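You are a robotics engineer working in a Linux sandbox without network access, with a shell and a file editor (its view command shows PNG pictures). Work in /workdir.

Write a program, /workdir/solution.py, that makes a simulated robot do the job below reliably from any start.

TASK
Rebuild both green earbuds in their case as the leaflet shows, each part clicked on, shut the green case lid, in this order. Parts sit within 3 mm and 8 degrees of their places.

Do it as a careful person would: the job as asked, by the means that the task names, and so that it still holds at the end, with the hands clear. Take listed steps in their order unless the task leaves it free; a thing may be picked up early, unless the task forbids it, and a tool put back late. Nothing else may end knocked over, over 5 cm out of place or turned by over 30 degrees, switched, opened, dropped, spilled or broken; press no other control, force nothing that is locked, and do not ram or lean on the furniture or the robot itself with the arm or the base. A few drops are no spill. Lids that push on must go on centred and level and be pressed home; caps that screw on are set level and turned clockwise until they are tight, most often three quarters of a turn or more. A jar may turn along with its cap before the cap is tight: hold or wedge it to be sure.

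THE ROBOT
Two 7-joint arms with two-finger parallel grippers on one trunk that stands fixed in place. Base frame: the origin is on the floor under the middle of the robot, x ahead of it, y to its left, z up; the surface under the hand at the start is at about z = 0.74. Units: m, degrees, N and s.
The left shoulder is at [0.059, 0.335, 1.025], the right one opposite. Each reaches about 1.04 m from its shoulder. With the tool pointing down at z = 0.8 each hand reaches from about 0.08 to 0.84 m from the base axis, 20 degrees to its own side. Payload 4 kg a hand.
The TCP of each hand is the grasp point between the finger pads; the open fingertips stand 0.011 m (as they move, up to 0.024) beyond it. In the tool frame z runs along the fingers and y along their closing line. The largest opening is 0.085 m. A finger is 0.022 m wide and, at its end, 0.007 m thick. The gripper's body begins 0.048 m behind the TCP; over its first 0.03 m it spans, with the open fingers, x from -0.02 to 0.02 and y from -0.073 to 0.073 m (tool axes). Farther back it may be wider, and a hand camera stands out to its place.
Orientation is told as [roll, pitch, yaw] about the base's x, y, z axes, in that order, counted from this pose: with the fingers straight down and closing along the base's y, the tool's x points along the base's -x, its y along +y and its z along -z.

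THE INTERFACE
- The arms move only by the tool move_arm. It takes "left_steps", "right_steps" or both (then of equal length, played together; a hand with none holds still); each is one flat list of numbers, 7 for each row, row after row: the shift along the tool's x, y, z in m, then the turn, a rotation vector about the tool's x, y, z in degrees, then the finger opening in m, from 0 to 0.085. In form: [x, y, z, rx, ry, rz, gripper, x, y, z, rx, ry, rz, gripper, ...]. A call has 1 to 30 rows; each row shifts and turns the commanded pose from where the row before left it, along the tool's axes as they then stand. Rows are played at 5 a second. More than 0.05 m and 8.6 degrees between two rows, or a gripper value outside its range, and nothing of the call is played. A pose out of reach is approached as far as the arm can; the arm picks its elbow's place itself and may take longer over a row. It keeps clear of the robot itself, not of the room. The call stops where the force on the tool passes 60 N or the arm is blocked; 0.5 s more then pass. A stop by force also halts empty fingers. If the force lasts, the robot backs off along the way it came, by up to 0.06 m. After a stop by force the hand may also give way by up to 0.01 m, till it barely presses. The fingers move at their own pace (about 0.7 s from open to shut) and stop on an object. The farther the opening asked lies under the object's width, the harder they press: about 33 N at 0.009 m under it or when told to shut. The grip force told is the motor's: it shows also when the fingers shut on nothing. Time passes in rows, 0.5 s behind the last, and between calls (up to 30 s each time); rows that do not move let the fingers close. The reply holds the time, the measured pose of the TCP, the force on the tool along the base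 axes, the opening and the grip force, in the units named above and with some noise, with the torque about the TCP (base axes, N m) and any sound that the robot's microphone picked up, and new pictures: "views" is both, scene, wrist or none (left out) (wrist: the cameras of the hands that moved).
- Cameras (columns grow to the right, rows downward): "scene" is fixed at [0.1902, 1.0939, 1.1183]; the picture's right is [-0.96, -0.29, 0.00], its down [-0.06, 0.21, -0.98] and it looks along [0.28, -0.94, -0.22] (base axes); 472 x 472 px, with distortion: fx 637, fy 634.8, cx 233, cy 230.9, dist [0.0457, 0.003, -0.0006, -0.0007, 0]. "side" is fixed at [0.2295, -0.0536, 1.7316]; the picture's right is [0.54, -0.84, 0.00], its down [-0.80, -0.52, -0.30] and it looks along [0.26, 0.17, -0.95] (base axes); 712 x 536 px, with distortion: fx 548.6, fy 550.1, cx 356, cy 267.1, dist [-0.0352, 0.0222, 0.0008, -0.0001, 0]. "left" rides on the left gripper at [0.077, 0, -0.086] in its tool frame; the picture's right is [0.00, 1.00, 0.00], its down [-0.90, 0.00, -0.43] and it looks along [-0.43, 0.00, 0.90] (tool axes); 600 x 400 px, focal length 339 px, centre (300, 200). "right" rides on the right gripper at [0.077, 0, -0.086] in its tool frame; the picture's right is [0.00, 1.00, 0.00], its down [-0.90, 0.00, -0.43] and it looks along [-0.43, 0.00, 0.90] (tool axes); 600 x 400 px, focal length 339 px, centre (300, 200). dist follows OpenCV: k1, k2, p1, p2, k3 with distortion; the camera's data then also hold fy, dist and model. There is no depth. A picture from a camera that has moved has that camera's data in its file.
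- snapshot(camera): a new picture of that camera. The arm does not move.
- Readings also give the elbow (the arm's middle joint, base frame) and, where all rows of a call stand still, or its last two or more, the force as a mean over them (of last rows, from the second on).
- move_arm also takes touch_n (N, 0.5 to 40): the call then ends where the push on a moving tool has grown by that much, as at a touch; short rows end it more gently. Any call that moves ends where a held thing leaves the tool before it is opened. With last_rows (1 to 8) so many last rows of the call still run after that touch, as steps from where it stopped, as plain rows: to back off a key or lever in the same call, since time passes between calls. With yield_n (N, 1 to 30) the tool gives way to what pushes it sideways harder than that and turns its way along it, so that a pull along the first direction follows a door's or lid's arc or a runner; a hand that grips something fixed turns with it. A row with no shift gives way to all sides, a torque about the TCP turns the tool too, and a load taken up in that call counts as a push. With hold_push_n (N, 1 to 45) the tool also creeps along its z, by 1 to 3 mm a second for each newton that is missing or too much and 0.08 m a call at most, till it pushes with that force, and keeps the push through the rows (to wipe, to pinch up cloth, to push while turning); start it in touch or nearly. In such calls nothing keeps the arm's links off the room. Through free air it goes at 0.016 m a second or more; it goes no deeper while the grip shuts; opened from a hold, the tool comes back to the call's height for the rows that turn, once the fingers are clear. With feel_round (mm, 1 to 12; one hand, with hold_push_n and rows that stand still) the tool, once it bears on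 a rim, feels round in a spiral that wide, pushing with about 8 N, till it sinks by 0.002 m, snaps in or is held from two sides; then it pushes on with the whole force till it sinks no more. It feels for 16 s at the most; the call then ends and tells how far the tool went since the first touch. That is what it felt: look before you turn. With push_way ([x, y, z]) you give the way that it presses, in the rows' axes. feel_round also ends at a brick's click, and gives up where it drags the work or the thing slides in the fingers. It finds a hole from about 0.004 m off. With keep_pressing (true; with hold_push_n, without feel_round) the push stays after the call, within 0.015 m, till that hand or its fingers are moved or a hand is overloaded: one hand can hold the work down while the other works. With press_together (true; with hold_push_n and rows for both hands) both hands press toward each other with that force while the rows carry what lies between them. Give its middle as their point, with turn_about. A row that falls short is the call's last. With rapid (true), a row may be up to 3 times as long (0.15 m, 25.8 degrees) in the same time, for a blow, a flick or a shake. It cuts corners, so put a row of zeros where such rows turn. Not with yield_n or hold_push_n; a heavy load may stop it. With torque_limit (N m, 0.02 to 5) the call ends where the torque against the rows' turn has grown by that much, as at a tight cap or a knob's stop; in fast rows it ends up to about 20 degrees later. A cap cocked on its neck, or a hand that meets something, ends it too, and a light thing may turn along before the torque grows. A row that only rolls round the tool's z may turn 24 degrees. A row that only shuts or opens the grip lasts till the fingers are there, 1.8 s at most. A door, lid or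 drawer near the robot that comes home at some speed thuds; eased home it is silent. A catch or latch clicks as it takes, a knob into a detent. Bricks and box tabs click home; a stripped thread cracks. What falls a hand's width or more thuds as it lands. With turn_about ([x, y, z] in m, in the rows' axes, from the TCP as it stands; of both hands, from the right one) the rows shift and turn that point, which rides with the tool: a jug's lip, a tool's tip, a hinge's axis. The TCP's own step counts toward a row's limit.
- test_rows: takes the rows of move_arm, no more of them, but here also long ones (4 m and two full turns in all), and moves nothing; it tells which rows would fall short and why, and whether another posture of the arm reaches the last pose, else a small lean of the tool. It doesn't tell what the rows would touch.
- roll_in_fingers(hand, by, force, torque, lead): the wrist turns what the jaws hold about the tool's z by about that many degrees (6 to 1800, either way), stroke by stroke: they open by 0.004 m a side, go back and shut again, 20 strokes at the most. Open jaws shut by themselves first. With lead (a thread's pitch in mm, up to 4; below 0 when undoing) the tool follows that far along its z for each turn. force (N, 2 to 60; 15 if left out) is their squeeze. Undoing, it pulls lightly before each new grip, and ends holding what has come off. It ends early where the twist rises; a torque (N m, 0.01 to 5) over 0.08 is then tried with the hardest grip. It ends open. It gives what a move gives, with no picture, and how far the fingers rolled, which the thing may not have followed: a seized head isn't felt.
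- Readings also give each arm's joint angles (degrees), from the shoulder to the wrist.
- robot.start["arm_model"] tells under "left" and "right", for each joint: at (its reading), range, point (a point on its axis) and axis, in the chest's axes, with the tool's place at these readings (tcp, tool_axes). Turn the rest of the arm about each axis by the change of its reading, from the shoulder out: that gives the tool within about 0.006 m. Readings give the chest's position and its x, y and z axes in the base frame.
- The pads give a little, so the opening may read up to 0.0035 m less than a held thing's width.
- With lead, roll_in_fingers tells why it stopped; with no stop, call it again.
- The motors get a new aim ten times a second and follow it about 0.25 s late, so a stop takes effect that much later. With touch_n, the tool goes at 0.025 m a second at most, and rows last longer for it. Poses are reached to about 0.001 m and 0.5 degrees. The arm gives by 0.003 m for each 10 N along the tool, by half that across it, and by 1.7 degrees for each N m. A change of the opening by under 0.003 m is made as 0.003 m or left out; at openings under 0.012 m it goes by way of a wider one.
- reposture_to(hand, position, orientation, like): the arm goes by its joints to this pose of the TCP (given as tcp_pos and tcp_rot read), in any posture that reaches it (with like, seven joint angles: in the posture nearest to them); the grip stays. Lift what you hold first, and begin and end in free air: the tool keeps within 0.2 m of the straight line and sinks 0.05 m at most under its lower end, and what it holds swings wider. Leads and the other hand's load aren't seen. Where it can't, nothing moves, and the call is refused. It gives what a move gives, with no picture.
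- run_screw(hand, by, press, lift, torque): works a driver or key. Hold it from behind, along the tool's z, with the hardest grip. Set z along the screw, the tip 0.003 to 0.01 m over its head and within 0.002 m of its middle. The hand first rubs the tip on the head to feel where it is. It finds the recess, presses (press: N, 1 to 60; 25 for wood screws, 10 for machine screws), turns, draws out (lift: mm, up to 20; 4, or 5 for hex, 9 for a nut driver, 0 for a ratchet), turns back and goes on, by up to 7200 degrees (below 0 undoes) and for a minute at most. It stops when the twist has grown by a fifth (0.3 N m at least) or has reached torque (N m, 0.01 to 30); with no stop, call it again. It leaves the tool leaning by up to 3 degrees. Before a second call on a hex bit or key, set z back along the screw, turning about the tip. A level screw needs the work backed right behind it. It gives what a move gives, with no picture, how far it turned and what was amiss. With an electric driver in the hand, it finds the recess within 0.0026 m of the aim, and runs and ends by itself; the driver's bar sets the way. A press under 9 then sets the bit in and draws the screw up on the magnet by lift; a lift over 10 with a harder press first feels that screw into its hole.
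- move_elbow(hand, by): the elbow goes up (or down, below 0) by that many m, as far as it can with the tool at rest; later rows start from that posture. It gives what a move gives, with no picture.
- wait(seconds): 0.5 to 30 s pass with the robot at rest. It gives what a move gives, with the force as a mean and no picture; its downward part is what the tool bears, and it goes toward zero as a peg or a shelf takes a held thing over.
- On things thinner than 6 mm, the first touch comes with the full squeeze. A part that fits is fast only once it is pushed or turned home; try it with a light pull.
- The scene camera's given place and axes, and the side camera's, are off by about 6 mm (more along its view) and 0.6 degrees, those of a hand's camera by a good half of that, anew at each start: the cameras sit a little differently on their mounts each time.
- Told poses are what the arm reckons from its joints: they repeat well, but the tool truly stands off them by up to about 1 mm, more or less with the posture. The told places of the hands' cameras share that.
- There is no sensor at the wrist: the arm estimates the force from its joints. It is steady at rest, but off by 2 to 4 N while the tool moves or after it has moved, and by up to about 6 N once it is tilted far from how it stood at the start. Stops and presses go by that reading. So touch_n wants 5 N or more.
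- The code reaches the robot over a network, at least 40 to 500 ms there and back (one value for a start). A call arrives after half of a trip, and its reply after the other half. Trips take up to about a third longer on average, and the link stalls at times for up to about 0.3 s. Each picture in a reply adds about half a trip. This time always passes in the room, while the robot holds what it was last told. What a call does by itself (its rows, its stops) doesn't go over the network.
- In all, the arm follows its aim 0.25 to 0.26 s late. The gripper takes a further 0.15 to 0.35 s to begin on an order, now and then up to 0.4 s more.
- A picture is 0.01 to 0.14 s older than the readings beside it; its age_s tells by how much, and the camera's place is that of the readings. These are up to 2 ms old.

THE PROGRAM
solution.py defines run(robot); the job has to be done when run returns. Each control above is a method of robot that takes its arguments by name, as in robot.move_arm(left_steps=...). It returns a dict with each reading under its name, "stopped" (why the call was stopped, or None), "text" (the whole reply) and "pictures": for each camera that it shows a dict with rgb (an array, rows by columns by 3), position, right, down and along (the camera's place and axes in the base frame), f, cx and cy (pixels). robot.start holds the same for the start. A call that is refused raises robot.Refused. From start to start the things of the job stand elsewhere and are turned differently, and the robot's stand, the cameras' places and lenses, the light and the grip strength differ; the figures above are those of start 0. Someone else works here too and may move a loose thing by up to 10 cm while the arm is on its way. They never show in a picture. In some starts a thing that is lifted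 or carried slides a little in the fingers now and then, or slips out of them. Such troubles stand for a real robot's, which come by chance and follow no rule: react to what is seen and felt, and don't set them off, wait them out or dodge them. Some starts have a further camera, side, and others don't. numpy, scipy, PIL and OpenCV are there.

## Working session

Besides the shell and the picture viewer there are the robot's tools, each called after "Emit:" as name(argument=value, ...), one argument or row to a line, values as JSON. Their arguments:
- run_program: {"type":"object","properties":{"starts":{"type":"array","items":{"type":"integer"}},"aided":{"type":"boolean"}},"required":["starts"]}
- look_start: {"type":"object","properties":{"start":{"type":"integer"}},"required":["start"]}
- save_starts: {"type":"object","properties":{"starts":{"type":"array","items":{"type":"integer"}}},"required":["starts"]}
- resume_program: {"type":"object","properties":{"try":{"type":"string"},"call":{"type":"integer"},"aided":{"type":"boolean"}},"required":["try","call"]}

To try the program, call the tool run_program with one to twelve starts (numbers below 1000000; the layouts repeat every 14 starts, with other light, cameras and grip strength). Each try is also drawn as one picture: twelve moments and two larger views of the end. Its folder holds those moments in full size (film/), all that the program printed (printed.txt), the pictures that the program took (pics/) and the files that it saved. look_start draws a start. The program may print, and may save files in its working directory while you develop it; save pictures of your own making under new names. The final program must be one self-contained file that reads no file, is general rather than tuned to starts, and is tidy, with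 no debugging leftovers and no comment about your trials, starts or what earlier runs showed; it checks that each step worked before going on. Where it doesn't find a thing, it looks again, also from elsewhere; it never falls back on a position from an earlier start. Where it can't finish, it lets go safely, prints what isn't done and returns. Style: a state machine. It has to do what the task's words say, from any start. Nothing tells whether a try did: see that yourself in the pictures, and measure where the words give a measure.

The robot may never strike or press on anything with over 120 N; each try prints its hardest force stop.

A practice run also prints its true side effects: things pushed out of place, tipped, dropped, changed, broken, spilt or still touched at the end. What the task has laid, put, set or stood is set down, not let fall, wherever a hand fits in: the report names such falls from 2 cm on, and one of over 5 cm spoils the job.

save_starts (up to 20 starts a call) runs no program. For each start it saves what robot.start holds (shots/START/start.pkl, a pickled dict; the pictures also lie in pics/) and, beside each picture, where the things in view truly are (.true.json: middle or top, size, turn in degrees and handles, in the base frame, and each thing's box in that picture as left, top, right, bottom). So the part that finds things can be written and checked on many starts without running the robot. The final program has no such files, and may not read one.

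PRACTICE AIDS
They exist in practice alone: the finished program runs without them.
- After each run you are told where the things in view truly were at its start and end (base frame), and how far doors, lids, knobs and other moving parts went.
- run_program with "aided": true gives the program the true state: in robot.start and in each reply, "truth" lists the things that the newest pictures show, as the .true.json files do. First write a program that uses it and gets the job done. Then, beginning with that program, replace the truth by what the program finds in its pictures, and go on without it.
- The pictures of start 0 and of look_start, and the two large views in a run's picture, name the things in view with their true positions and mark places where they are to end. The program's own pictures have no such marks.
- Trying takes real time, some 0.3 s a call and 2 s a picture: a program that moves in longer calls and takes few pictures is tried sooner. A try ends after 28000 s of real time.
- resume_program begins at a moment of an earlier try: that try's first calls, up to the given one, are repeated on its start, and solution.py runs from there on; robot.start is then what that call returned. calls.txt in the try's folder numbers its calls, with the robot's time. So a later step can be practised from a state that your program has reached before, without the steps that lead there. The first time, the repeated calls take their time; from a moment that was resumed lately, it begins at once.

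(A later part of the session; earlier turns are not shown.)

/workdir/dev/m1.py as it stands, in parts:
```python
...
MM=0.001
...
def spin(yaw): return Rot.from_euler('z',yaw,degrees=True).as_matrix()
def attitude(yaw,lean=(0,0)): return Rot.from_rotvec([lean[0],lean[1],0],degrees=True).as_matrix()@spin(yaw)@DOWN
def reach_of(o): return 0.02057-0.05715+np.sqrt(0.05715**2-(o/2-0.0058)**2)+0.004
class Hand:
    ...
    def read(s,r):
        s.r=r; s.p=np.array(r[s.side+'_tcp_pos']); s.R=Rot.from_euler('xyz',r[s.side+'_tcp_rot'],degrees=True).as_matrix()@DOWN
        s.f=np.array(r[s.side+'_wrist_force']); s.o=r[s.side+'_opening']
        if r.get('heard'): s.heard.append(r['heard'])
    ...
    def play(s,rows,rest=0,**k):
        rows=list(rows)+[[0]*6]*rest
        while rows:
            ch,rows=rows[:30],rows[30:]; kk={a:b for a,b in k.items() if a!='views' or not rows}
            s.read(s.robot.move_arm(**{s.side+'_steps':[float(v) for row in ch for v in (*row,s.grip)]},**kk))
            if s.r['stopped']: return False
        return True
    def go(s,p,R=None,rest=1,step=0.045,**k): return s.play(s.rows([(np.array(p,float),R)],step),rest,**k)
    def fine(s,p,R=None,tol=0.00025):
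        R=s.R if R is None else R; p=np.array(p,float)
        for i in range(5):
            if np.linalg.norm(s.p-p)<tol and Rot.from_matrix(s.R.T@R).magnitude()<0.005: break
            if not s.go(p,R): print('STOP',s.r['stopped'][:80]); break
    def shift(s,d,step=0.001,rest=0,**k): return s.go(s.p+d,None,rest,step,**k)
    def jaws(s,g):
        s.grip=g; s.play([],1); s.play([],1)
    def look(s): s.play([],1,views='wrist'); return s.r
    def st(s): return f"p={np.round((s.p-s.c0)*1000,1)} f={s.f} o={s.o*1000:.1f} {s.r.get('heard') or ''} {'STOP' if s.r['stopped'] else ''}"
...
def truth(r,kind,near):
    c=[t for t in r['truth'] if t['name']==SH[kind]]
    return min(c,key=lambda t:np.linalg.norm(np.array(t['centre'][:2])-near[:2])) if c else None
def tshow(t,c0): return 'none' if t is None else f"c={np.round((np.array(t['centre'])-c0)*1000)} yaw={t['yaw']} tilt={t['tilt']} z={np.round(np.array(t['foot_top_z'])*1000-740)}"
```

Emit:
run_program(
  starts=[4],
  aided=true,
)

```text
start 4: the program ran to its end; ended at 162 s after 85 calls; force stops 0; side effects: none; picture: runs/012_start4/film.png
truly, at the start (base frame, m): earbud body middle [0.661, -0.15, 0.742], turned 86.0 degrees; earbud body middle [0.457, -0.092, 0.746], turned -18.0 degrees; stick battery middle [0.594, 0.142, 0.746], turned -105.0 degrees; stem board middle [0.504, 0.141, 0.745], turned -70.0 degrees; stem lid middle [0.568, 0.235, 0.747], turned -111.0 degrees; earbud speaker middle [0.624, 0.139, 0.747], turned 4.0 degrees; earbud dome middle [0.495, 0.099, 0.751], turned 70.0 degrees; soft ear tip middle [0.455, 0.054, 0.748], turned -99.0 degrees; stick battery middle [0.539, 0.018, 0.748], turned -64.0 degrees; stem board middle [0.519, -0.024, 0.747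], turned -102.0 degrees; stem lid middle [0.581, -0.043, 0.747], turned -99.0 degrees; earbud speaker middle [0.423, 0.051, 0.743], turned 140.0 degrees; earbud dome middle [0.47, 0.015, 0.751], turned 121.0 degrees; soft ear tip middle [0.419, 0.102, 0.744], turned -80.0 degrees; green case lid middle [0.611, 0.08, 0.777], turned to 106.0 degrees (shut 0.0, open 106.0); purple wide plug middle [0.531, -0.268, 0.744], turned -90.0 degrees
truly, at the end (base frame, m): earbud body middle [0.661, -0.15, 0.742], turned 86.0 degrees; earbud body middle [0.457, -0.092, 0.746], turned -18.0 degrees; stick battery middle [0.594, 0.142, 0.746], turned -105.0 degrees; stem board middle [0.504, 0.141, 0.745], turned -70.0 degrees; stem lid middle [0.568, 0.235, 0.747], turned -111.0 degrees; earbud speaker middle [0.624, 0.139, 0.747], turned 4.0 degrees; earbud dome middle [0.495, 0.099, 0.751], turned 70.0 degrees; soft ear tip middle [0.455, 0.054, 0.748], turned -99.0 degrees; stick battery middle [0.539, 0.018, 0.748], turned -64.0 degrees; stem board middle [0.519, -0.024, 0.747], turned -102.0 degrees; stem lid middle [0.581, -0.043, 0.747], turned -99.0 degrees; earbud speaker middle [0.423, 0.051, 0.743], turned 140.0 degrees; earbud dome middle [0.47, 0.015, 0.751], turned 121.0 degrees; soft ear tip middle [0.419, 0.102, 0.744], turned -80.0 degrees; green case lid middle [0.611, 0.08, 0.777], turned to 106.0 degrees (shut 0.0, open 106.0); green earbud case middle [0.558, 0.08, 0.748], turned -90.0 degrees
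truly, parts that move: green case lid turns from 0 (shut) to 106 (open) degrees: 106 at the start, 106 to 106 on the way, 106 at the end
```

```bash
cd /workdir; cut -c1-200 runs/012_start4/log.txt
```

```text
0.0012 [ 0.  -0.1 -0. ] [-0.2 -1.4 -0. ] [ 0.1 -0.9  0.2] [ 0. -1.  0.] [ 0.  -1.   0.1] [ 0.1 -1.   0.1]
0.0025 [ 0.3 -1.1  0.1] [-0.3 -0.8 -0.4] [-0.3 -0.7 -0.2] [-0.2 -0.7 -0.3] [ 0.  -0.9 -0.2] [ 0.  -0.9 -0.4]
0.005 [-0.3 -0.9 -0.2] [-0.7 -1.  -0.5] [ 0.3 -0.6 -0.3] [-0.2 -0.7 -0.5] [-0.1 -0.6 -0.1] [-0.2 -0.7 -0.6]
0.012 [-0.3 -0.7 -0.5] [-0.2 -0.6  0.4] [ 0.5 -0.7  0.1] [-0.  -0.6 -0.1] [ 0.  -0.8 -0.3] [ 0.2 -1.1 -0.6]
0.7 [-0.3 -0.7 -0.2][-0.1 -0.   0.1] [-0.3 -0.7 -0.1][-0.1  0.1  0.1] [-0.1 -0.9 -0.1][-0.1  0.1  0.1] [-0.2 -0.7  0.1][-0.1 -0.2 -0.2]
1.5 [-0.1 -0.9  0. ][-0.2 -0.2 -0.2] [ 0.3 -0.9 -0.3][-0.1  0.1 -0.2] [ 0.3 -0.6 -0.4][-0.1 -0.   0.2] [-0.2 -0.6 -0. ][-0.1  0.1 -0.1]
[-0.1 -0.7 -0.3] [-0.2 -0.9  0.3] [ 0.4 -1.1 -0. ] [ 0.4 -0.8  0.5] [ 0.5 -0.8 -0. ] [ 1.5 -0.7 -0. ] [ 1.5 -0.8 -0.3] [ 1.7 -0.8  0.1]
0.0012 [ 0.3 -0.2  0.2] [ 0.3 -0.2  0.3] [0.3 0.  0.2] [ 0.4 -0.1  0.2] [ 0.2 -0.1  0.3] [ 0.2 -0.2  0.3]
0.0025 [ 0.5 -0.1  0.1] [ 0.3 -0.1  0.2] [0.4 0.2 0.1] [ 0.3 -0.7  0.3] [ 0.3 -0.6  0.1] [ 0.3 -0.6  0.2]
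0.005 [ 0.2 -0.6  0.2] [0.1 0.  0.6] [0.3 0.1 0.4] [ 0.2 -0.3  0.3] [ 0.  -0.4 -0.1] [ 0.3 -0.3 -0. ]
0.012 [ 0.6 -0.6 -0.2] [ 0.2 -0.6 -0. ] [ 0.  -0.4  0.1] [-0.5 -0.1  0. ] [ 0.  -0.3  0.2] [-0.1 -0.5 -0.1]
0.7 [ 0.3 -0.5  0.6][ 0.  -0.1  0.2] [ 0.7 -0.4  0.4][ 0.1 -0.1  0.2] [ 0.6 -0.2  0.2][ 0.  -0.1  0.2] [ 0.5 -0.1 -0. ][ 0.  -0.1  0.2]
1.5 [ 0.6 -0.5  0.2][0.1 0.  0. ] [ 0.7 -0.5  0.3][ 0.1 -0.4  0.1] [ 0.6 -0.3 -0.1][ 0.  -0.1  0.1] [ 0.2 -0.2  0.3][-0.1 -0.   0.1]
[ 0.3 -0.2  0.2] [ 1.  -0.3  0.6] [ 0.9 -0.2  0.3] [ 0.9 -0.2 -0. ] [ 1.2 -0.3  0.2] [ 1.2 -0.3 -0.1] [ 1.1 -0.2  0.1] [ 1.5 -0.3  0.3]
```

```bash
cd /workdir; python3 - <<'E'
s=open('dev/m1.py').read()
a=s.index('    def fine('); b=s.index('    def shift(')
s=s[:a]+'''    def fine(s,p,R=None,tol=0.0004,tries=5):
        R=s.R if R is None else R; p=np.array(p,float)
        if np.linalg.norm(s.p-p)>0.0015 or Rot.from_matrix(s.R.T@R).magnitude()>0.015: s.go(p,R)
        for i in range(tries):
            e=s.R.T@(p-s.p); w=Rot.from_matrix(s.R.T@R).as_rotvec(degrees=True)
            if np.linalg.norm(e)<tol and np.linalg.norm(w)<0.5: break
            g=0.9 if np.linalg.norm(e)>0.001 else 0.5
            s.play([[*(g*e-[0,0,0.003]),*(0.6*w)],[0,0,0.003,0,0,0]],1)
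'''+s[b:]
open('dev/m1.py','w').write(s)
E
cat > dev/e1.py <<'E'
PICK={4:dict(body=(-101,-172),batt=(36,62),board=(-54,61),slid=(10,155),spk=(-135,-29),dome=(-63,19),tip=(-139,22)),
      12:dict(body=(63,-104),batt=(-36,62),board=(-73,26),slid=(19,127),spk=(-184,-4),dome=(-54,-70),tip=(-74,-131)),
      8:dict(body=(-75,-59),batt=(-67,39),board=(-39,59),slid=(29,-153),spk=(-154,-224),dome=(37,154),tip=(44,92))}
#        width, open, lift of tips, seat x, grip cmd, release
SPEC=dict(body=(9.5,20,0,11,6,19),batt=(6,13,0,11,4,14),board=(6,13,0,11,4,14),slid=(10,18,0,11,6,22),spk=(12,22,1.5,-11.3,9,20),dome=(18,28,0,-11.3,14,25),tip=(12,22,0,-11.3,9,22))
def run(robot):
    log=open('log.txt','w',buffering=1)
    def P(*a): print(*a,file=log)
    lid=[t for t in robot.start['truth'] if t['name']=='green case lid'][0]
    c0=np.array([lid['pivot'][0]-0.03,lid['pivot'][1],0.74]); lay=4 if c0[1]>0.05 else 12 if c0[1]>-0.05 else 8
    L,Rr=Hand(robot,'left'),Hand(robot,'right'); L.c0=Rr.c0=c0
    if lay==8: L,Rr=Rr,L
    Rr.go([0.35,Rr.sign*0.45,1.0]); H=L; H.read(Rr.r)
    for kind,(w,op,lift,sx,cmd,rel) in SPEC.items():
        near=c0+[*np.array(PICK[lay][kind])*MM,0]
        H.grip=op*MM; H.go([*H.p[:2],0.86]); H.go(near+[0,0,0.12],attitude(0)); t=truth(H.look(),kind,near); P(kind,tshow(t,c0))
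        p=np.array(t['centre']); yaw=t['yaw']+180
        if kind=='body': p[:2]+=spin(yaw)[:2,0]*0.009
        if kind in('spk','dome','tip'): yaw=0
        if kind in('batt','board','slid') and lay==12: yaw+=180
        foot=t['foot_top_z'][0]; tip=reach_of(op*MM)
        H.go([*p[:2],0.86],attitude(yaw)); H.go([*p[:2],foot+tip+0.018],attitude(yaw)); H.fine([*p[:2],foot+tip+0.003],attitude(yaw))
        H.shift([0,0,-0.012],touch_n=6); H.play([],2); z=H.p[2]; P(' touch',round((z-foot-tip)*1000,1),H.st())
        if lift: H.fine([*p[:2],z+lift*MM+reach_of(w*MM)-tip],attitude(yaw))
        H.jaws(cmd*MM); P(' grip',H.st(),H.r['left_grip_force'])
        H.go([*H.p[:2],0.82]); t=truth(H.look(),kind,H.p); P(' held',tshow(t,H.p+[0,0,-reach_of(w*MM)]),'o',H.o,H.r[H.side+'_grip_force'])
        if t['centre'][2]<0.77: continue
        H.go([*H.p[:2],0.85]); s=c0+[sx*MM,0.0135,0]
        H.go([s[0]-0.01,s[1],0.85],attitude(0)); top={'tip':0.028,'dome':0.022}.get(kind,0.016)
        H.fine([*s[:2],0.74+top+reach_of(w*MM)+lift*MM+0.002],attitude(0)); H.look()
        H.shift([0,0,-0.022],touch_n=5); H.play([],2); P(' contact',H.st(),'tipz',round((H.p[2]-reach_of(w*MM)-0.74)*1000,1))
        H.heard=[]
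        for i in range(3 if kind in('body','batt','board') else 7):
            if H.heard or H.f[2]>18: break
            H.play([[*(H.R.T@[0,0,-0.0015]),0,0,0]],2); P('  ',H.st())
        P(' pressed',tshow(truth(H.look(),kind,s),c0))
        H.play([[*(H.R.T@[0,0,max(H.f[2]-2,0)/1850]),0,0,0]],1); H.jaws(rel*MM); H.go([*H.p[:2],0.80],step=0.01)
        t=truth(H.look(),kind,s); P(' left',tshow(t,c0),H.heard)
        if not H.heard and kind!='body':
            H.jaws(0.0); H.fine([*s[:2],t['foot_top_z'][1]+0.0246+0.003],attitude(0)); H.shift([0,0,-0.012],touch_n=5); H.play([],2); P(' press',H.st())
            for i in range(9):
                if H.heard or H.f[2]>25: break
                H.play([[*(H.R.T@[0,0,-0.002]),0,0,0]],2); P('  ',H.st())
            H.go([*s[:2],0.80],step=0.01); H.jaws(0.03); P(' left',tshow(truth(H.look(),kind,s),c0),H.heard)
E
cat dev/m1.py dev/e1.py > solution.py
```

```text
(no output)
```

Emit:
run_program(
  starts=[4,8],
  aided=true,
)

```text
start 4: the program ran to its end; ended at 407 s after 257 calls; force stops 0; side effects: none; picture: runs/013_start4/film.png
truly, at the start (base frame, m): earbud body middle [0.661, -0.15, 0.742], turned 86.0 degrees; earbud body middle [0.457, -0.092, 0.746], turned -18.0 degrees; stick battery middle [0.594, 0.142, 0.746], turned -105.0 degrees; stem board middle [0.504, 0.141, 0.745], turned -70.0 degrees; stem lid middle [0.568, 0.235, 0.747], turned -111.0 degrees; earbud speaker middle [0.624, 0.139, 0.747], turned 4.0 degrees; earbud dome middle [0.495, 0.099, 0.751], turned 70.0 degrees; soft ear tip middle [0.455, 0.054, 0.748], turned -99.0 degrees; stick battery middle [0.539, 0.018, 0.748], turned -64.0 degrees; stem board middle [0.519, -0.024, 0.747], turned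 -102.0 degrees; stem lid middle [0.581, -0.043, 0.747], turned -99.0 degrees; earbud speaker middle [0.423, 0.051, 0.743], turned 140.0 degrees; earbud dome middle [0.47, 0.015, 0.751], turned 121.0 degrees; soft ear tip middle [0.419, 0.102, 0.744], turned -80.0 degrees; green case lid middle [0.611, 0.08, 0.777], turned to 106.0 degrees (shut 0.0, open 106.0); purple wide plug middle [0.531, -0.268, 0.744], turned -90.0 degrees
truly, at the end (base frame, m): earbud body middle [0.661, -0.15, 0.742], turned 86.0 degrees; earbud body middle [0.56, 0.094, 0.751], turned 180.0 degrees; stick battery middle [0.589, 0.203, 0.746], turned -98.0 degrees; stem board middle [0.504, 0.141, 0.745], turned -70.0 degrees; stem lid middle [0.569, 0.094, 0.756], turned 179.0 degrees; earbud speaker middle [0.624, 0.139, 0.747], turned 4.0 degrees; earbud dome middle [0.547, 0.094, 0.761], turned 71.0 degrees; soft ear tip middle [0.455, 0.054, 0.748], turned -99.0 degrees; stick battery middle [0.539, 0.018, 0.748], turned -64.0 degrees; stem board middle [0.519, -0.024, 0.747], turned -102.0 degrees; stem lid middle [0.581, -0.043, 0.747], turned -99.0 degrees; earbud speaker middle [0.547, 0.094, 0.755], turned 142.0 degrees; earbud dome middle [0.47, 0.015, 0.751], turned 121.0 degrees; soft ear tip middle [0.547, 0.094, 0.767], turned -72.0 degrees; green case lid middle [0.612, 0.08, 0.777], turned to 106.0 degrees (shut 0.0, open 106.0); green earbud case middle [0.558, 0.08, 0.748], turned -90.0 degrees
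truly, parts that move: green case lid turns from 0 (shut) to 106 (open) degrees: 106 at the start, 104 to 106 on the way, 106 at the end

start 8: the program ran to its end; ended at 359 s after 262 calls; force stops 0; side effects: none; picture: runs/013_start8/film.png
truly, at the start (base frame, m): earbud body middle [0.483, -0.179, 0.746], turned -30.0 degrees; earbud body middle [0.375, 0.013, 0.742], turned -54.0 degrees; stick battery middle [0.491, -0.081, 0.746], turned -69.0 degrees; stem board middle [0.519, -0.061, 0.745], turned -81.0 degrees; stem lid middle [0.554, -0.038, 0.748], turned -69.0 degrees; earbud speaker middle [0.36, 0.101, 0.743], turned 106.0 degrees; earbud dome middle [0.652, -0.198, 0.747], turned -170.0 degrees; soft ear tip middle [0.602, -0.028, 0.748], turned 118.0 degrees; stick battery middle [0.602, -0.226, 0.746], turned -57.0 degrees; stem board middle [0.537, -0.196, 0.747], turned -80.0 degrees; stem lid middle [0.587, -0.273, 0.747], turned -81.0 degrees; earbud speaker middle [0.404, -0.344, 0.743], turned 94.0 degrees; earbud dome middle [0.595, 0.034, 0.751], turned 25.0 degrees; soft ear tip middle [0.492, 0.005, 0.748], turned 27.0 degrees; green case lid middle [0.611, -0.12, 0.777], turned to 106.0 degrees (shut 0.0, open 106.0); green earbud case middle [0.558, -0.12, 0.748], turned -90.0 degrees
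truly, at the end (base frame, m): earbud body middle [0.56, -0.107, 0.751], turned 179.0 degrees; earbud body middle [0.375, 0.013, 0.742], turned -54.0 degrees; stick battery middle [0.481, -0.035, 0.746], turned -55.0 degrees; stem board middle [0.519, -0.061, 0.745], turned -81.0 degrees; stem lid middle [0.554, -0.038, 0.748], turned -69.0 degrees; earbud speaker middle [0.36, 0.101, 0.743], turned 106.0 degrees; earbud dome middle [0.652, -0.198, 0.747], turned -170.0 degrees; soft ear tip middle [0.547, -0.106, 0.767], turned 108.0 degrees; stick battery middle [0.602, -0.226, 0.746], turned -57.0 degrees; stem board middle [0.537, -0.196, 0.747], turned -80.0 degrees; stem lid middle [0.569, -0.107, 0.756], turned 180.0 degrees; earbud speaker middle [0.547, -0.106, 0.754], turned 96.0 degrees; earbud dome middle [0.547, -0.106, 0.761], turned 26.0 degrees; soft ear tip middle [0.492, 0.005, 0.748], turned 27.0 degrees; green case lid middle [0.612, -0.12, 0.777], turned to 106.0 degrees (shut 0.0, open 106.0); green earbud case middle [0.559, -0.12, 0.748], turned -90.0 degrees
truly, parts that move: green case lid turns from 0 (shut) to 106 (open) degrees: 106 at the start, 105.1 to 106.1 on the way, 106 at the end
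```

```bash
cd /workdir; cat runs/013_start4/log.txt | tr -s ' '
```

```text
body c=[-101. -172. 6.] yaw=-18.0 tilt=0 z=[4. 9.]
 touch -0.1 p=[-109.4 -169.7 28.3] f=[ 0.8 -1.4 -0.6] o=20.1 
 grip p=[-109.8 -169.4 28.4] f=[ 1.4 -0.7 -0.6] o=9.6 26.7
 held c=[ 8. -3. 3.] yaw=-18.0 tilt=0 z=[55. 60.] o 0.0096 26.8
 contact p=[11.3 13.7 36.1] f=[0.4 0. 0.7] o=9.6 tipz 11.5
 p=[11.4 13.6 36. ] f=[-0.2 0.4 3.7] o=9.6 
 p=[11.6 13.5 35.9] f=[-0.7 0.6 5.5] o=9.6 
 p=[11.7 13.4 35.9] f=[-1.3 1. 7.4] o=9.6 
 pressed c=[ 3. 14. 14.] yaw=180.0 tilt=0 z=[11. 17.]
 left c=[ 2. 13. 11.] yaw=-180.0 tilt=0 z=[ 9. 14.] []
batt c=[36. 62. 6.] yaw=-105.0 tilt=0 z=[4. 8.]
 touch -0.1 p=[36.3 62.5 28.5] f=[ 1.5 -0.4 1.3] o=12.9 
 grip p=[36.3 62.5 28.5] f=[ 1.6 -0.5 1.1] o=3.6 0.1
 held c=[ -5. 61. -49.] yaw=-98.0 tilt=0 z=[4. 8.] o 0.0036 0.0
board c=[-54. 61. 5.] yaw=-70.0 tilt=0 z=[4. 6.]
 touch -0.4 p=[-53.8 60.5 28.2] f=[ 0.2 -0.5 1.1] o=12.9 
 grip p=[-53.6 60.1 29.7] f=[-0.6 -0.3 4. ] o=0.0 0.7
 held c=[ -0. 0. -49.] yaw=-70.0 tilt=0 z=[4. 6.] o 0.0036 0.0
slid c=[ 10. 155. 7.] yaw=-111.0 tilt=0 z=[4. 9.]
 touch -0.2 p=[ 10.7 155. 28.3] f=[ 0.1 -0.8 0. ] o=18.3 
 grip p=[ 10.7 155. 28.4] f=[-0.2 -1. 0.1] o=9.6 15.7
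 held c=[-0. -1. 4.] yaw=-111.0 tilt=1 z=[56. 62.] o 0.0096 15.9
 contact p=[10.4 14.1 37.7] f=[ 1.5 -1.1 0.7] o=9.6 tipz 13.1
 p=[10.7 13.8 37.5] f=[ 1.8 -0.8 2.1] o=9.6 
 p=[11.2 13.4 37.2] f=[ 1.4 -0.5 4.1] o=9.6 
 p=[11.4 13.5 37. ] f=[ 1.7 -0.7 6. ] o=9.6 
 p=[11.5 13.5 36. ] f=[ 2.2 -0.5 7.9] o=9.6 snap 
 pressed c=[11. 13. 15.] yaw=180.0 tilt=1 z=[12. 18.]
 left c=[10. 15. 16.] yaw=179.0 tilt=0 z=[13. 19.] ['snap']
spk c=[-135. -29. 3.] yaw=140.0 tilt=0 z=[0. 6.]
 touch -0.1 p=[-134.3 -29.2 24.2] f=[ 1.3 -0.9 -0.7] o=21.9 
 grip p=[-134.7 -29.3 25.8] f=[ 0.1 -0.8 0. ] o=12.3 13.1
 held c=[0. 0. 3.] yaw=141.0 tilt=1 z=[54. 61.] o 0.0123 13.3
 contact p=[-11.2 13.9 38.3] f=[ 2.2 -1.2 1.5] o=12.3 tipz 13.7
 p=[-11. 13.8 38.2] f=[ 1.7 -0.9 5.2] o=12.3 
 p=[-10.7 13.6 38.1] f=[ 1. -0.6 7. ] o=12.3 
 p=[-10.7 13.2 38.1] f=[ 1.3 -1.3 8.2] o=12.3 
 p=[-10.6 13.1 38. ] f=[ 0.3 -0.7 11.6] o=12.3 
 p=[-10.3 12.9 37.9] f=[-0.2 -0.4 13.6] o=12.3 
 p=[-10. 12.9 37.8] f=[-1.3 0.1 16.9] o=12.3 
 p=[-9.9 12.6 37.8] f=[-0.7 0.9 18.3] o=12.3 
 pressed c=[-10. 13. 15.] yaw=141.0 tilt=0 z=[12. 18.]
 left c=[-11. 14. 16.] yaw=142.0 tilt=0 z=[13. 19.] []
 press p=[-10.8 13.3 42.1] f=[ 1.3 -1.2 1.8] o=0.0 
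 left c=[-10. 13. 15.] yaw=142.0 tilt=0 z=[12. 18.] ['snap']
dome c=[-63. 19. 11.] yaw=70.0 tilt=0 z=[ 4. 17.]
 touch -0.1 p=[-63. 18.7 27.9] f=[0.7 0.4 1.2] o=26.7 
 grip p=[-63. 18.3 28.3] f=[0.6 0.9 3.2] o=17.7 11.6
 held c=[ 0. -0. 9.] yaw=71.0 tilt=9 z=[55. 72.] o 0.0177 12.2
 contact p=[-11.1 13.5 37.5] f=[ 0. -0.4 1.1] o=17.7 tipz 13.0
 p=[-11. 13.4 37.4] f=[ 0. -0.3 3.5] o=17.7 
 p=[-10.6 13.2 36.7] f=[-0.3 0.2 5.4] o=17.7 
 p=[-10.6 13.2 36.3] f=[-1.4 0.7 8.4] o=17.7 
 p=[-10.6 13.2 36.2] f=[-2.1 1. 10.8] o=17.7 
 p=[-10.7 13.4 36.2] f=[-2.6 1.3 12.4] o=17.7 
 p=[-10.7 13.4 35.9] f=[-3. 1.5 14.3] o=17.7 
 p=[-10.7 13.3 35.9] f=[-4.2 2.3 17.9] o=17.7 
 pressed c=[-11. 13. 21.] yaw=72.0 tilt=3 z=[14. 28.]
 left c=[-11. 13. 21.] yaw=71.0 tilt=0 z=[14. 27.] []
 press p=[-11.2 13.3 50.8] f=[ 0.7 -1.3 1.2] o=0.0 
 p=[-11.3 13.5 50.4] f=[ 0.6 -1.2 3.6] o=0.0 
 p=[-10.7 13.2 50.1] f=[-0.3 -1. 7.1] o=0.0 
 p=[-10.5 13. 49.8] f=[-1.2 -0.5 10.6] o=0.0 
 p=[-10.5 12.8 49.7] f=[-1.3 -0.5 11.5] o=0.0 
 p=[-10.5 12.6 49.6] f=[-2.7 0.1 15.4] o=0.0 
 p=[-10.6 12.7 49.4] f=[-2.8 -0.1 18.5] o=0.0 
 p=[-10.6 12.2 49.2] f=[-4.7 1.1 22.8] o=0.0 
 p=[-10.9 11.8 49.1] f=[-4.7 1. 25.8] o=0.0 
 left c=[-11. 13. 21.] yaw=74.0 tilt=0 z=[14. 27.] []
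tip c=[-139. 22. 4.] yaw=-80.0 tilt=0 z=[0. 8.]
 touch -0.1 p=[-138.7 22.2 24.2] f=[ 0.3 -0.2 0.2] o=21.9 
 grip p=[-138.7 22.4 24.5] f=[ 0.6 -0.1 0.3] o=8.7 8.0
 held c=[-0. 0. 7.] yaw=-72.0 tilt=1 z=[58. 66.] o 0.0087 7.4
 contact p=[-10.7 12.7 45.7] f=[ 0.8 -0.6 0.6] o=11.7 tipz 21.1
 p=[-10.5 12.5 45.4] f=[ 1.1 -0.2 2.6] o=11.7 
 p=[-10.4 12.7 45.3] f=[ 1.1 -0.4 4.4] o=11.7 
 p=[-10.7 12.7 45.2] f=[ 1.6 -0.3 5.8] o=11.7 
 p=[-9.9 12.4 44.7] f=[0.6 0.5 9.1] o=11.7 
 p=[-9.8 12.4 44.6] f=[0.8 0.2 9.4] o=11.7 
 p=[-9.6 12.4 44.5] f=[ 0.4 0.8 12.9] o=11.7 
 p=[-9.4 12.4 44.2] f=[-0.7 1.4 16.2] o=11.7 
 pressed c=[-10. 13. 27.] yaw=-72.0 tilt=1 z=[23. 32.]
 left c=[-11. 13. 28.] yaw=-72.0 tilt=0 z=[24. 32.] []
 press p=[-11.3 12.8 56.1] f=[-0.2 -0.8 0.8] o=0.0 
 p=[-11.5 13.1 55.7] f=[-0.3 -0.8 2.6] o=0.0 
 p=[-11.2 12.5 55.2] f=[-0.5 -0.3 5.9] o=0.0 
 p=[-11. 12.9 54.4] f=[-1.1 0.1 9.1] o=0.0 snap 
 left c=[-11. 14. 27.] yaw=-72.0 tilt=0 z=[23. 31.] ['snap']
```

```bash
cd /workdir; cat runs/013_start8/log.txt | tr -s ' ' | sed 's/ f=\[[^ ]* [^ ]* / f=[/;s/ f=\[ [^ ]* [^ ]* / f=[/' | cut -c1-80; ls runs/013_start4/pics | wc -l
```

```text
body c=[-75. -59. 6.] yaw=-30.0 tilt=0 z=[4. 9.]
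 touch -0.4 p=[-83.2 -54.5 28. ] f=[-0.2 0.4] o=20.3 
 grip p=[-83. -54.6 28.2] f=[-0.5] o=9.5 0.0
 held c=[ 8. -4. 3.] yaw=-30.0 tilt=1 z=[55. 61.] o 0.0095 10.0
 contact p=[11.2 13.2 36.1] f=[1.3] o=9.5 tipz 11.5
 p=[11.3 13.2 36. ] f=[3.2] o=9.5 
 p=[11.3 13.3 35.8] f=[6.6] o=9.5 
 p=[11.5 13.4 35.7] f=[8.1] o=9.5 
 pressed c=[ 3. 13. 14.] yaw=-180.0 tilt=1 z=[11. 17.]
 left c=[ 2. 14. 11.] yaw=179.0 tilt=0 z=[ 9. 14.] []
batt c=[-67. 39. 6.] yaw=-69.0 tilt=0 z=[4. 8.]
 touch -0.4 p=[-66.7 39.2 28.2] f=[1.5] o=13.1 
 grip p=[-66.8 39.1 28.2] f=[1.2] o=4.3 0.1
 held c=[-10. 46. -50.] yaw=-55.0 tilt=0 z=[4. 8.] o 0.0049 0.0
board c=[-39. 59. 5.] yaw=-81.0 tilt=0 z=[4. 6.]
 touch -0.2 p=[-39.2 58.9 28.4] f=[-0.4 1.1] o=12.4 
 grip p=[-38.8 59.4 29.9] f=[-0.5 3. ] o=0.7 0.1
 held c=[ 0. -0. -48.] yaw=-81.0 tilt=0 z=[4. 6.] o 0.0032 0.1
slid c=[ 29. -153. 7.] yaw=-81.0 tilt=0 z=[4. 9.]
 touch -0.5 p=[ 29. -153. 28.] f=[0. ] o=18.4 
 grip p=[ 29.1 -153. 28.1] f=[-0.1] o=9.5 0.0
 held c=[ 0. -1. 5.] yaw=-81.0 tilt=4 z=[56. 63.] o 0.0095 9.6
 contact p=[11.6 14.3 37.2] f=[1.5] o=9.5 tipz 12.6
 p=[11.1 13.9 36.9] f=[3.6] o=9.5 
 p=[11.7 14.2 36.6] f=[5. ] o=9.5 
 p=[11.9 14. 36.3] f=[6.1] o=9.5 
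 p=[12. 14.2 36.1] f=[8.6] o=9.5 
 p=[11.9 14.1 35.7] f=[9.7] o=9.5 snap 
 pressed c=[11. 14. 16.] yaw=-180.0 tilt=1 z=[13. 19.]
 left c=[11. 14. 16.] yaw=-179.0 tilt=0 z=[13. 19.] ['snap']
spk c=[-154. -224. 3.] yaw=94.0 tilt=0 z=[0. 6.]
 touch -0.3 p=[-153.5 -224.6 24. ] f=[0.6] o=22.0 
 grip p=[-153.8 -223.9 25.6] f=[0.8] o=12.4 0.0
 held c=[-1. -0. 2.] yaw=95.0 tilt=1 z=[55. 61.] o 0.0124 7.3
 contact p=[-10.8 13.5 38.2] f=[1.9] o=12.4 tipz 13.6
 p=[-10.6 13.5 38.1] f=[3.9] o=12.4 
 p=[-10.5 13.6 38. ] f=[7.4] o=12.4 
 p=[-10.5 13.6 37.9] f=[8.8] o=12.4 
 p=[-10.5 13.6 37.8] f=[12.4] o=12.4 
 p=[-10.4 13.6 37.8] f=[14.2] o=12.4 
 p=[-10.4 13.7 37.7] f=[17.6] o=12.4 
 p=[-10.2 14. 37.6] f=[19.5] o=12.4 
 pressed c=[-11. 14. 16.] yaw=95.0 tilt=1 z=[13. 19.]
 left c=[-12. 13. 16.] yaw=98.0 tilt=0 z=[13. 19.] []
 press p=[-10.9 13.5 42.3] f=[1. ] o=0.0 
 p=[-10.7 13.6 42. ] f=[3.1] o=0.0 
 p=[-10.5 13.5 41.8] f=[5.5] o=0.0 snap 
 left c=[-11. 14. 15.] yaw=98.0 tilt=0 z=[12. 18.] ['snap']
dome c=[ 37. 154. 11.] yaw=25.0 tilt=0 z=[ 4. 17.]
 touch -0.1 p=[ 37. 153.9 27.9] f=[1.3] o=26.8 
 grip p=[ 37. 154.1 28.3] f=[1.8] o=18.0 0.1
 held c=[ 1. -1. 9.] yaw=24.0 tilt=9 z=[55. 72.] o 0.018 8.5
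 contact p=[-11.8 13.7 37. ] f=[0.6] o=18.0 tipz 12.5
 p=[-11.5 13.8 36.7] f=[3.2] o=18.0 
 p=[-11.4 13.8 36.2] f=[6.2] o=18.0 
 p=[-11.3 13.9 35.8] f=[8. ] o=18.0 
 p=[-11.3 14. 35.8] f=[10.4] o=18.0 
 p=[-11.3 14. 35.7] f=[12.4] o=18.0 
 p=[-11.2 14.1 35.7] f=[15.9] o=18.0 
 p=[-11.1 14.1 35.6] f=[17.2] o=18.0 
 pressed c=[-11. 13. 21.] yaw=25.0 tilt=5 z=[13. 29.]
 left c=[-12. 13. 21.] yaw=25.0 tilt=0 z=[14. 27.] []
 press p=[-11.3 14.1 50.7] f=[0.6] o=0.0 
 p=[-11.5 13.6 50.4] f=[3.2] o=0.0 
 p=[-11.1 13.9 50. ] f=[6.3] o=0.0 
 p=[-10.2 14. 49.6] f=[9.5] o=0.0 
 p=[-10. 14.5 49.5] f=[11.2] o=0.0 
 p=[-10.2 14.9 49.4] f=[15. ] o=0.0 
 p=[-9.3 14.9 49.3] f=[14.9] o=0.0 
 p=[-9.2 15.2 49.2] f=[21. ] o=0.0 
 p=[-9.3 15.2 49. ] f=[25.5] o=0.0 
 left c=[-11. 14. 21.] yaw=26.0 tilt=0 z=[14. 27.] ['pop', 'snap']
tip c=[44. 92. 8.] yaw=118.0 tilt=0 z=[ 4. 12.]
 touch -0.3 p=[44. 92.3 28. ] f=[1. ] o=22.0 
 grip p=[44. 92.1 28.5] f=[3. ] o=9.5 0.0
 held c=[-0. 0. 4.] yaw=116.0 tilt=0 z=[54. 62.] o 0.0095 5.5
 contact p=[-10.8 13.9 51.3] f=[0.4] o=12.1 tipz 26.7
 p=[-11.2 13.5 51. ] f=[3. ] o=12.1 
 p=[-10.8 13.5 50.5] f=[4.7] o=12.1 
 p=[-10.9 13.4 49.9] f=[5.7] o=12.1 
 p=[-11.4 13.4 45.7] f=[3.3] o=12.1 
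 p=[-11.2 13.3 45.5] f=[4.7] o=12.1 
 p=[-10.9 13.7 45.4] f=[7.6] o=11.5 
 p=[-11. 13.8 45.1] f=[9.3] o=11.5 
 pressed c=[-12. 13. 30.] yaw=105.0 tilt=7 z=[25. 35.]
 left c=[-12. 11. 29.] yaw=108.0 tilt=33 z=[21. 37.] []
 press p=[-10.9 13.9 55.5] f=[3.6] o=0.0 
 p=[-10.8 14. 55.1] f=[7.1] o=0.0 
 p=[-10.4 14.2 54.8] f=[10.7] o=0.0 
 p=[-10.2 14.7 54.5] f=[14. ] o=0.0 
 p=[-10.2 14.4 54.4] f=[15.6] o=0.0 
 p=[-10.5 14.6 53.7] f=[18.6] o=0.0 snap, snap 
 left c=[-11. 14. 27.] yaw=108.0 tilt=0 z=[23. 31.] ['snap, snap']
72
```

```bash
cd /workdir; cat > dev/e3.py <<'E'
PICK={4:dict(batt=(36,62),board=(-54,61)),12:dict(batt=(-36,62),board=(-73,26)),8:dict(batt=(-67,39),board=(-39,59))}
def run(robot):
    log=open('log.txt','w',buffering=1)
    def P(*a): print(*a,file=log)
    lid=[t for t in robot.start['truth'] if t['name']=='green case lid'][0]
    c0=np.array([lid['pivot'][0]-0.03,lid['pivot'][1],0.74]); lay=4 if c0[1]>0.05 else 12 if c0[1]>-0.05 else 8
    L,Rr=Hand(robot,'left'),Hand(robot,'right'); L.c0=Rr.c0=c0
    Rr.go([0.35,Rr.sign*0.45,1.0]); H=L; H.read(Rr.r)
    g=lambda: f"{H.o*1000:.1f}/{H.r['left_grip_force']:.0f}N/z{(H.p[2]-z)*1000:.1f}"
    z=0
    for cmd in (7,6,5,4):
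        H.jaws(0.013); H.grip=cmd*MM; out=[]
        for i in range(3): H.play([],1); out.append(f"{H.o*1000:.1f}/{H.r['left_grip_force']:.0f}N t{H.r['time']}")
        P('air',cmd,*out)
    for kind in ('board','batt'):
      near=c0+[*np.array(PICK[lay][kind])*MM,0]
      for ends,op,cmd in ((0,13,6.5),(0,13,6),(0,13,5.5),(0,13,5),(0,13,4.5),(1,28,20),(1,28,19),(1,28,17)):
        H.grip=op*MM; H.go([*near[:2],0.82]); t=truth(H.look(),kind,near); near=p=np.array(t['centre']); yaw=t['yaw']+180+90*ends
        foot=t['foot_top_z'][0]; tip=reach_of(op*MM)
        H.go([*p[:2],0.82],attitude(yaw)); H.fine([*p[:2],foot+tip+0.003],attitude(yaw))
        H.shift([0,0,-0.012],touch_n=6); H.play([],1); z=H.p[2]
        H.grip=cmd*MM; out=[]
        for i in range(3): H.play([],1); out.append(g())
        H.shift([0,0,0.012],0.004); t=truth(H.look(),kind,H.p); P(kind,ends,cmd,f'{(z-foot-tip)*1000:.1f}',*out,g(),tshow(t,H.p+[0,0,-reach_of(H.o)]))
        if t['foot_top_z'][0]>0.749: H.shift([0,0,-0.02],touch_n=6)
        H.jaws(op*MM)
E
cat dev/m1.py dev/e3.py > solution.py
```

```text
(no output)
```

Emit:
run_program(
  starts=[4,12],
  aided=true,
)

```text
start 4: the program ran to its end; ended at 422 s after 278 calls; force stops 0; side effects: none; picture: runs/014_start4/film.png
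truly, at the start (base frame, m): earbud body middle [0.661, -0.15, 0.742], turned 86.0 degrees; earbud body middle [0.457, -0.092, 0.746], turned -18.0 degrees; stick battery middle [0.594, 0.142, 0.746], turned -105.0 degrees; stem board middle [0.504, 0.141, 0.745], turned -70.0 degrees; stem lid middle [0.568, 0.235, 0.747], turned -111.0 degrees; earbud speaker middle [0.624, 0.139, 0.747], turned 4.0 degrees; earbud dome middle [0.495, 0.099, 0.751], turned 70.0 degrees; soft ear tip middle [0.455, 0.054, 0.748], turned -99.0 degrees; stick battery middle [0.539, 0.018, 0.748], turned -64.0 degrees; stem board middle [0.519, -0.024, 0.747], turned -102.0 degrees; stem lid middle [0.581, -0.043, 0.747], turned -99.0 degrees; earbud speaker middle [0.423, 0.051, 0.743], turned 140.0 degrees; earbud dome middle [0.47, 0.015, 0.751], turned 121.0 degrees; soft ear tip middle [0.419, 0.102, 0.744], turned -80.0 degrees; green case lid middle [0.611, 0.08, 0.777], turned to 106.0 degrees (shut 0.0, open 106.0); purple wide plug middle [0.531, -0.268, 0.744], turned -90.0 degrees
truly, at the end (base frame, m): earbud body middle [0.661, -0.15, 0.742], turned 86.0 degrees; earbud body middle [0.457, -0.092, 0.746], turned -18.0 degrees; stick battery middle [0.594, 0.142, 0.746], turned -105.0 degrees; stem board middle [0.505, 0.14, 0.745], turned -70.0 degrees; stem lid middle [0.568, 0.235, 0.747], turned -111.0 degrees; earbud speaker middle [0.624, 0.139, 0.747], turned 4.0 degrees; earbud dome middle [0.495, 0.099, 0.751], turned 70.0 degrees; soft ear tip middle [0.455, 0.054, 0.748], turned -99.0 degrees; stick battery middle [0.539, 0.018, 0.748], turned -64.0 degrees; stem board middle [0.519, -0.024, 0.747], turned -102.0 degrees; stem lid middle [0.581,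 -0.043, 0.747], turned -99.0 degrees; earbud speaker middle [0.423, 0.051, 0.743], turned 140.0 degrees; earbud dome middle [0.47, 0.015, 0.751], turned 121.0 degrees; soft ear tip middle [0.419, 0.102, 0.744], turned -80.0 degrees; green case lid middle [0.611, 0.08, 0.777], turned to 106.0 degrees (shut 0.0, open 106.0); green earbud case middle [0.558, 0.08, 0.748], turned -90.0 degrees
truly, parts that move: green case lid turns from 0 (shut) to 106 (open) degrees: 106 at the start, 106 to 106 on the way, 106 at the end

start 12: the program ran to its end; ended at 394 s after 282 calls; force stops 0; side effects: none; picture: runs/014_start12/film.png
truly, at the start (base frame, m): earbud body middle [0.621, -0.124, 0.746], turned -54.0 degrees; earbud body middle [0.653, 0.215, 0.742], turned -178.0 degrees; stick battery middle [0.522, 0.042, 0.746], turned -65.0 degrees; stem board middle [0.485, 0.006, 0.745], turned -115.0 degrees; stem lid middle [0.577, 0.107, 0.747], turned -65.0 degrees; earbud speaker middle [0.657, 0.083, 0.743], turned 101.0 degrees; earbud dome middle [0.504, -0.09, 0.751], turned -19.0 degrees; soft ear tip middle [0.484, -0.151, 0.748], turned 130.0 degrees; stick battery middle [0.549, -0.092, 0.748], turned -117.0 degrees; stem board middle [0.576, -0.102, 0.746], turned -89.0 degrees; stem lid middle [0.585, -0.179, 0.747], turned -90.0 degrees; earbud speaker middle [0.374, -0.024, 0.743], turned 80.0 degrees; earbud dome middle [0.622, 0.133, 0.751], turned -169.0 degrees; soft ear tip middle [0.656, -0.252, 0.744], turned -7.0 degrees; green case lid middle [0.611, -0.02, 0.777], turned to 106.0 degrees (shut 0.0, open 106.0); green earbud case middle [0.558, -0.02, 0.748], turned -90.0 degrees
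truly, at the end (base frame, m): earbud body middle [0.621, -0.124, 0.746], turned -54.0 degrees; earbud body middle [0.653, 0.215, 0.742], turned -178.0 degrees; stick battery middle [0.523, 0.038, 0.746], turned -65.0 degrees; stem board middle [0.486, 0.005, 0.745], turned -114.0 degrees; stem lid middle [0.577, 0.107, 0.747], turned -65.0 degrees; earbud speaker middle [0.657, 0.083, 0.743], turned 101.0 degrees; earbud dome middle [0.504, -0.09, 0.751], turned -19.0 degrees; soft ear tip middle [0.484, -0.151, 0.748], turned 130.0 degrees; stick battery middle [0.549, -0.092, 0.748], turned -117.0 degrees; stem board middle [0.576, -0.102, 0.746], turned -89.0 degrees; stem lid middle [0.585, -0.179, 0.747], turned -90.0 degrees; earbud speaker middle [0.374, -0.024, 0.743], turned 80.0 degrees; earbud dome middle [0.622, 0.133, 0.751], turned -169.0 degrees; soft ear tip middle [0.656, -0.252, 0.744], turned -7.0 degrees; green case lid middle [0.611, -0.02, 0.777], turned to 106.0 degrees (shut 0.0, open 106.0); green earbud case middle [0.558, -0.02, 0.748], turned -90.0 degrees
truly, parts that move: green case lid turns from 0 (shut) to 106 (open) degrees: 106 at the start, 106 to 106 on the way, 106 at the end
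```

```bash
cd /workdir; cat runs/014_start{4,12}/log.txt | tr -s ' '
```

```text
air 7 6.0/0N t7.4 6.0/0N t8.5 6.0/0N t9.6
air 6 6.0/0N t13.6 6.0/0N t14.7 6.0/0N t15.8
air 5 4.5/0N t19.6 4.5/0N t20.7 4.5/0N t21.7
air 4 4.8/0N t25.8 4.8/0N t26.9 4.8/0N t27.9
board 0 6.5 -0.4 5.7/0N/z0.8 5.7/1N/z0.8 5.7/0N/z0.8 5.7/0N/z12.0 c=[ 0. -1. -11.] yaw=-70.0 tilt=0 z=[4. 6.]
board 0 6 -0.1 3.9/1N/z1.0 3.9/1N/z1.1 3.9/0N/z1.1 5.1/0N/z11.7 c=[ 0. 0. -11.] yaw=-70.0 tilt=0 z=[4. 6.]
board 0 5.5 -0.2 2.1/1N/z1.5 2.1/1N/z1.5 2.1/1N/z1.5 4.8/0N/z12.2 c=[ 0. -0. -11.] yaw=-70.0 tilt=0 z=[4. 6.]
board 0 5 -0.1 4.5/0N/z0.9 4.5/1N/z0.9 4.5/1N/z0.9 5.1/0N/z11.8 c=[ -0. 0. -11.] yaw=-70.0 tilt=0 z=[4. 6.]
board 0 4.5 -0.2 2.4/1N/z1.2 2.4/1N/z1.2 2.4/0N/z1.2 4.8/0N/z11.7 c=[ -0. -1. -11.] yaw=-70.0 tilt=0 z=[4. 6.]
board 1 20 -0.1 19.5/0N/z0.8 19.5/0N/z0.8 19.5/0N/z0.8 19.5/0N/z11.3 c=[ 2. -1. -10.] yaw=-70.0 tilt=0 z=[4. 6.]
board 1 19 -0.3 18.9/1N/z2.0 18.9/0N/z2.0 18.9/1N/z2.0 18.9/0N/z12.1 c=[ 0. 1. -10.] yaw=-70.0 tilt=0 z=[4. 6.]
board 1 17 -0.2 16.8/0N/z2.4 16.8/0N/z2.4 16.8/0N/z2.4 16.8/0N/z11.4 c=[ 0. -0. -10.] yaw=-70.0 tilt=0 z=[4. 6.]
batt 0 6.5 -0.3 6.0/2N/z0.2 6.0/1N/z0.1 6.0/2N/z0.1 6.0/1N/z12.0 c=[-0. -1. 2.] yaw=-105.0 tilt=3 z=[16. 20.]
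batt 0 6 -0.3 6.0/0N/z-0.1 6.0/0N/z0.0 6.0/0N/z0.0 6.0/0N/z11.9 c=[ 0. 1. -10.] yaw=-105.0 tilt=0 z=[4. 8.]
batt 0 5.5 -0.2 6.0/1N/z0.0 6.0/1N/z0.0 6.0/1N/z0.0 6.0/0N/z11.6 c=[-0. -1. 3.] yaw=-105.0 tilt=0 z=[16. 20.]
batt 0 5 -0.3 6.0/8N/z-0.1 6.0/7N/z0.0 6.0/7N/z0.0 6.0/8N/z11.9 c=[ 0. -0. 3.] yaw=-105.0 tilt=1 z=[17. 21.]
batt 0 4.5 -0.4 6.0/8N/z0.0 6.0/8N/z0.0 6.0/8N/z0.0 6.0/8N/z11.8 c=[0. 0. 3.] yaw=-105.0 tilt=1 z=[16. 20.]
batt 1 20 0.0 20.7/2N/z0.3 20.7/2N/z0.3 20.7/2N/z0.3 20.7/2N/z11.8 c=[0. 0. 4.] yaw=-105.0 tilt=5 z=[16. 22.]
batt 1 19 -0.2 20.7/6N/z0.4 20.7/5N/z0.4 20.7/5N/z0.4 20.7/6N/z11.6 c=[0. 0. 4.] yaw=-105.0 tilt=5 z=[16. 22.]
batt 1 17 -0.1 20.7/16N/z0.4 20.7/16N/z0.4 20.7/16N/z0.4 20.7/16N/z11.4 c=[0. 0. 4.] yaw=-105.0 tilt=5 z=[16. 22.]
air 7 8.0/0N t6.7 8.0/0N t7.7 8.0/0N t8.7
air 6 5.6/0N t12.3 5.6/0N t13.3 5.6/0N t14.3
air 5 5.6/0N t18.1 5.6/0N t19.2 5.6/0N t20.2
air 4 3.2/0N t24.0 3.2/0N t25.0 3.2/0N t26.0
board 0 6.5 -0.1 6.8/0N/z0.0 6.8/0N/z0.0 6.8/0N/z0.0 6.8/0N/z11.6 c=[ 0. 0. -11.] yaw=-115.0 tilt=0 z=[4. 6.]
board 0 6 -0.2 4.8/0N/z0.8 4.8/1N/z0.9 4.8/1N/z0.9 5.6/0N/z12.1 c=[ 1. -0. -11.] yaw=-115.0 tilt=0 z=[4. 6.]
board 0 5.5 -0.2 3.6/1N/z1.4 3.6/0N/z1.4 3.6/0N/z1.4 5.2/0N/z11.7 c=[ 0. -0. -11.] yaw=-115.0 tilt=0 z=[4. 6.]
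board 0 5 -0.1 0.4/0N/z1.3 0.4/0N/z1.2 0.4/1N/z1.2 4.0/0N/z11.6 c=[ 1. 0. -11.] yaw=-114.0 tilt=0 z=[4. 6.]
board 0 4.5 -0.4 1.2/0N/z1.8 1.2/0N/z1.8 1.2/0N/z1.8 4.4/0N/z12.0 c=[ 0. -1. -11.] yaw=-114.0 tilt=0 z=[4. 6.]
board 1 20 -0.2 20.4/1N/z0.9 20.4/1N/z1.0 20.4/0N/z1.0 20.4/0N/z11.9 c=[ 0. 0. -10.] yaw=-114.0 tilt=0 z=[4. 6.]
board 1 19 -0.1 19.6/1N/z1.5 19.6/1N/z1.5 19.6/0N/z1.5 19.2/0N/z11.6 c=[ -0. 0. -10.] yaw=-114.0 tilt=0 z=[4. 6.]
board 1 17 -0.1 16.8/0N/z2.2 16.8/1N/z2.2 16.8/1N/z2.2 16.8/0N/z11.6 c=[ 0. -0. -10.] yaw=-114.0 tilt=0 z=[4. 6.]
batt 0 6.5 2.3 5.6/0N/z0.0 5.6/0N/z0.0 5.6/0N/z0.0 5.6/0N/z11.9 c=[ -0. 0. -12.] yaw=-65.0 tilt=0 z=[4. 8.]
batt 0 6 2.5 5.2/0N/z0.0 5.2/0N/z0.0 5.2/0N/z0.0 5.2/0N/z11.4 c=[ 0. -0. -12.] yaw=-65.0 tilt=0 z=[4. 8.]
batt 0 5.5 2.3 4.0/4N/z0.3 4.0/0N/z0.4 1.6/0N/z1.1 4.4/0N/z11.8 c=[ 0. -0. -12.] yaw=-65.0 tilt=0 z=[4. 8.]
batt 0 5 2.5 5.2/0N/z0.0 5.2/0N/z0.0 5.2/0N/z0.0 5.2/0N/z11.9 c=[ 0. -1. -13.] yaw=-65.0 tilt=0 z=[4. 8.]
batt 0 4.5 2.3 4.0/0N/z0.3 4.0/0N/z0.3 4.0/0N/z0.3 4.0/0N/z11.8 c=[ -0. -1. -12.] yaw=-65.0 tilt=0 z=[4. 8.]
batt 1 20 -0.3 20.8/1N/z0.5 20.8/2N/z0.5 20.8/1N/z0.5 20.8/1N/z12.0 c=[ 1. -1. 3.] yaw=-65.0 tilt=6 z=[15. 21.]
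batt 1 19 0.0 20.8/5N/z0.4 20.8/4N/z0.4 20.8/5N/z0.4 20.8/5N/z11.8 c=[-0. -1. 4.] yaw=-65.0 tilt=3 z=[16. 21.]
batt 1 17 -0.1 20.8/15N/z0.4 20.8/15N/z0.4 20.8/15N/z0.4 20.8/15N/z11.7 c=[-0. -1. 4.] yaw=-65.0 tilt=8 z=[15. 22.]
```

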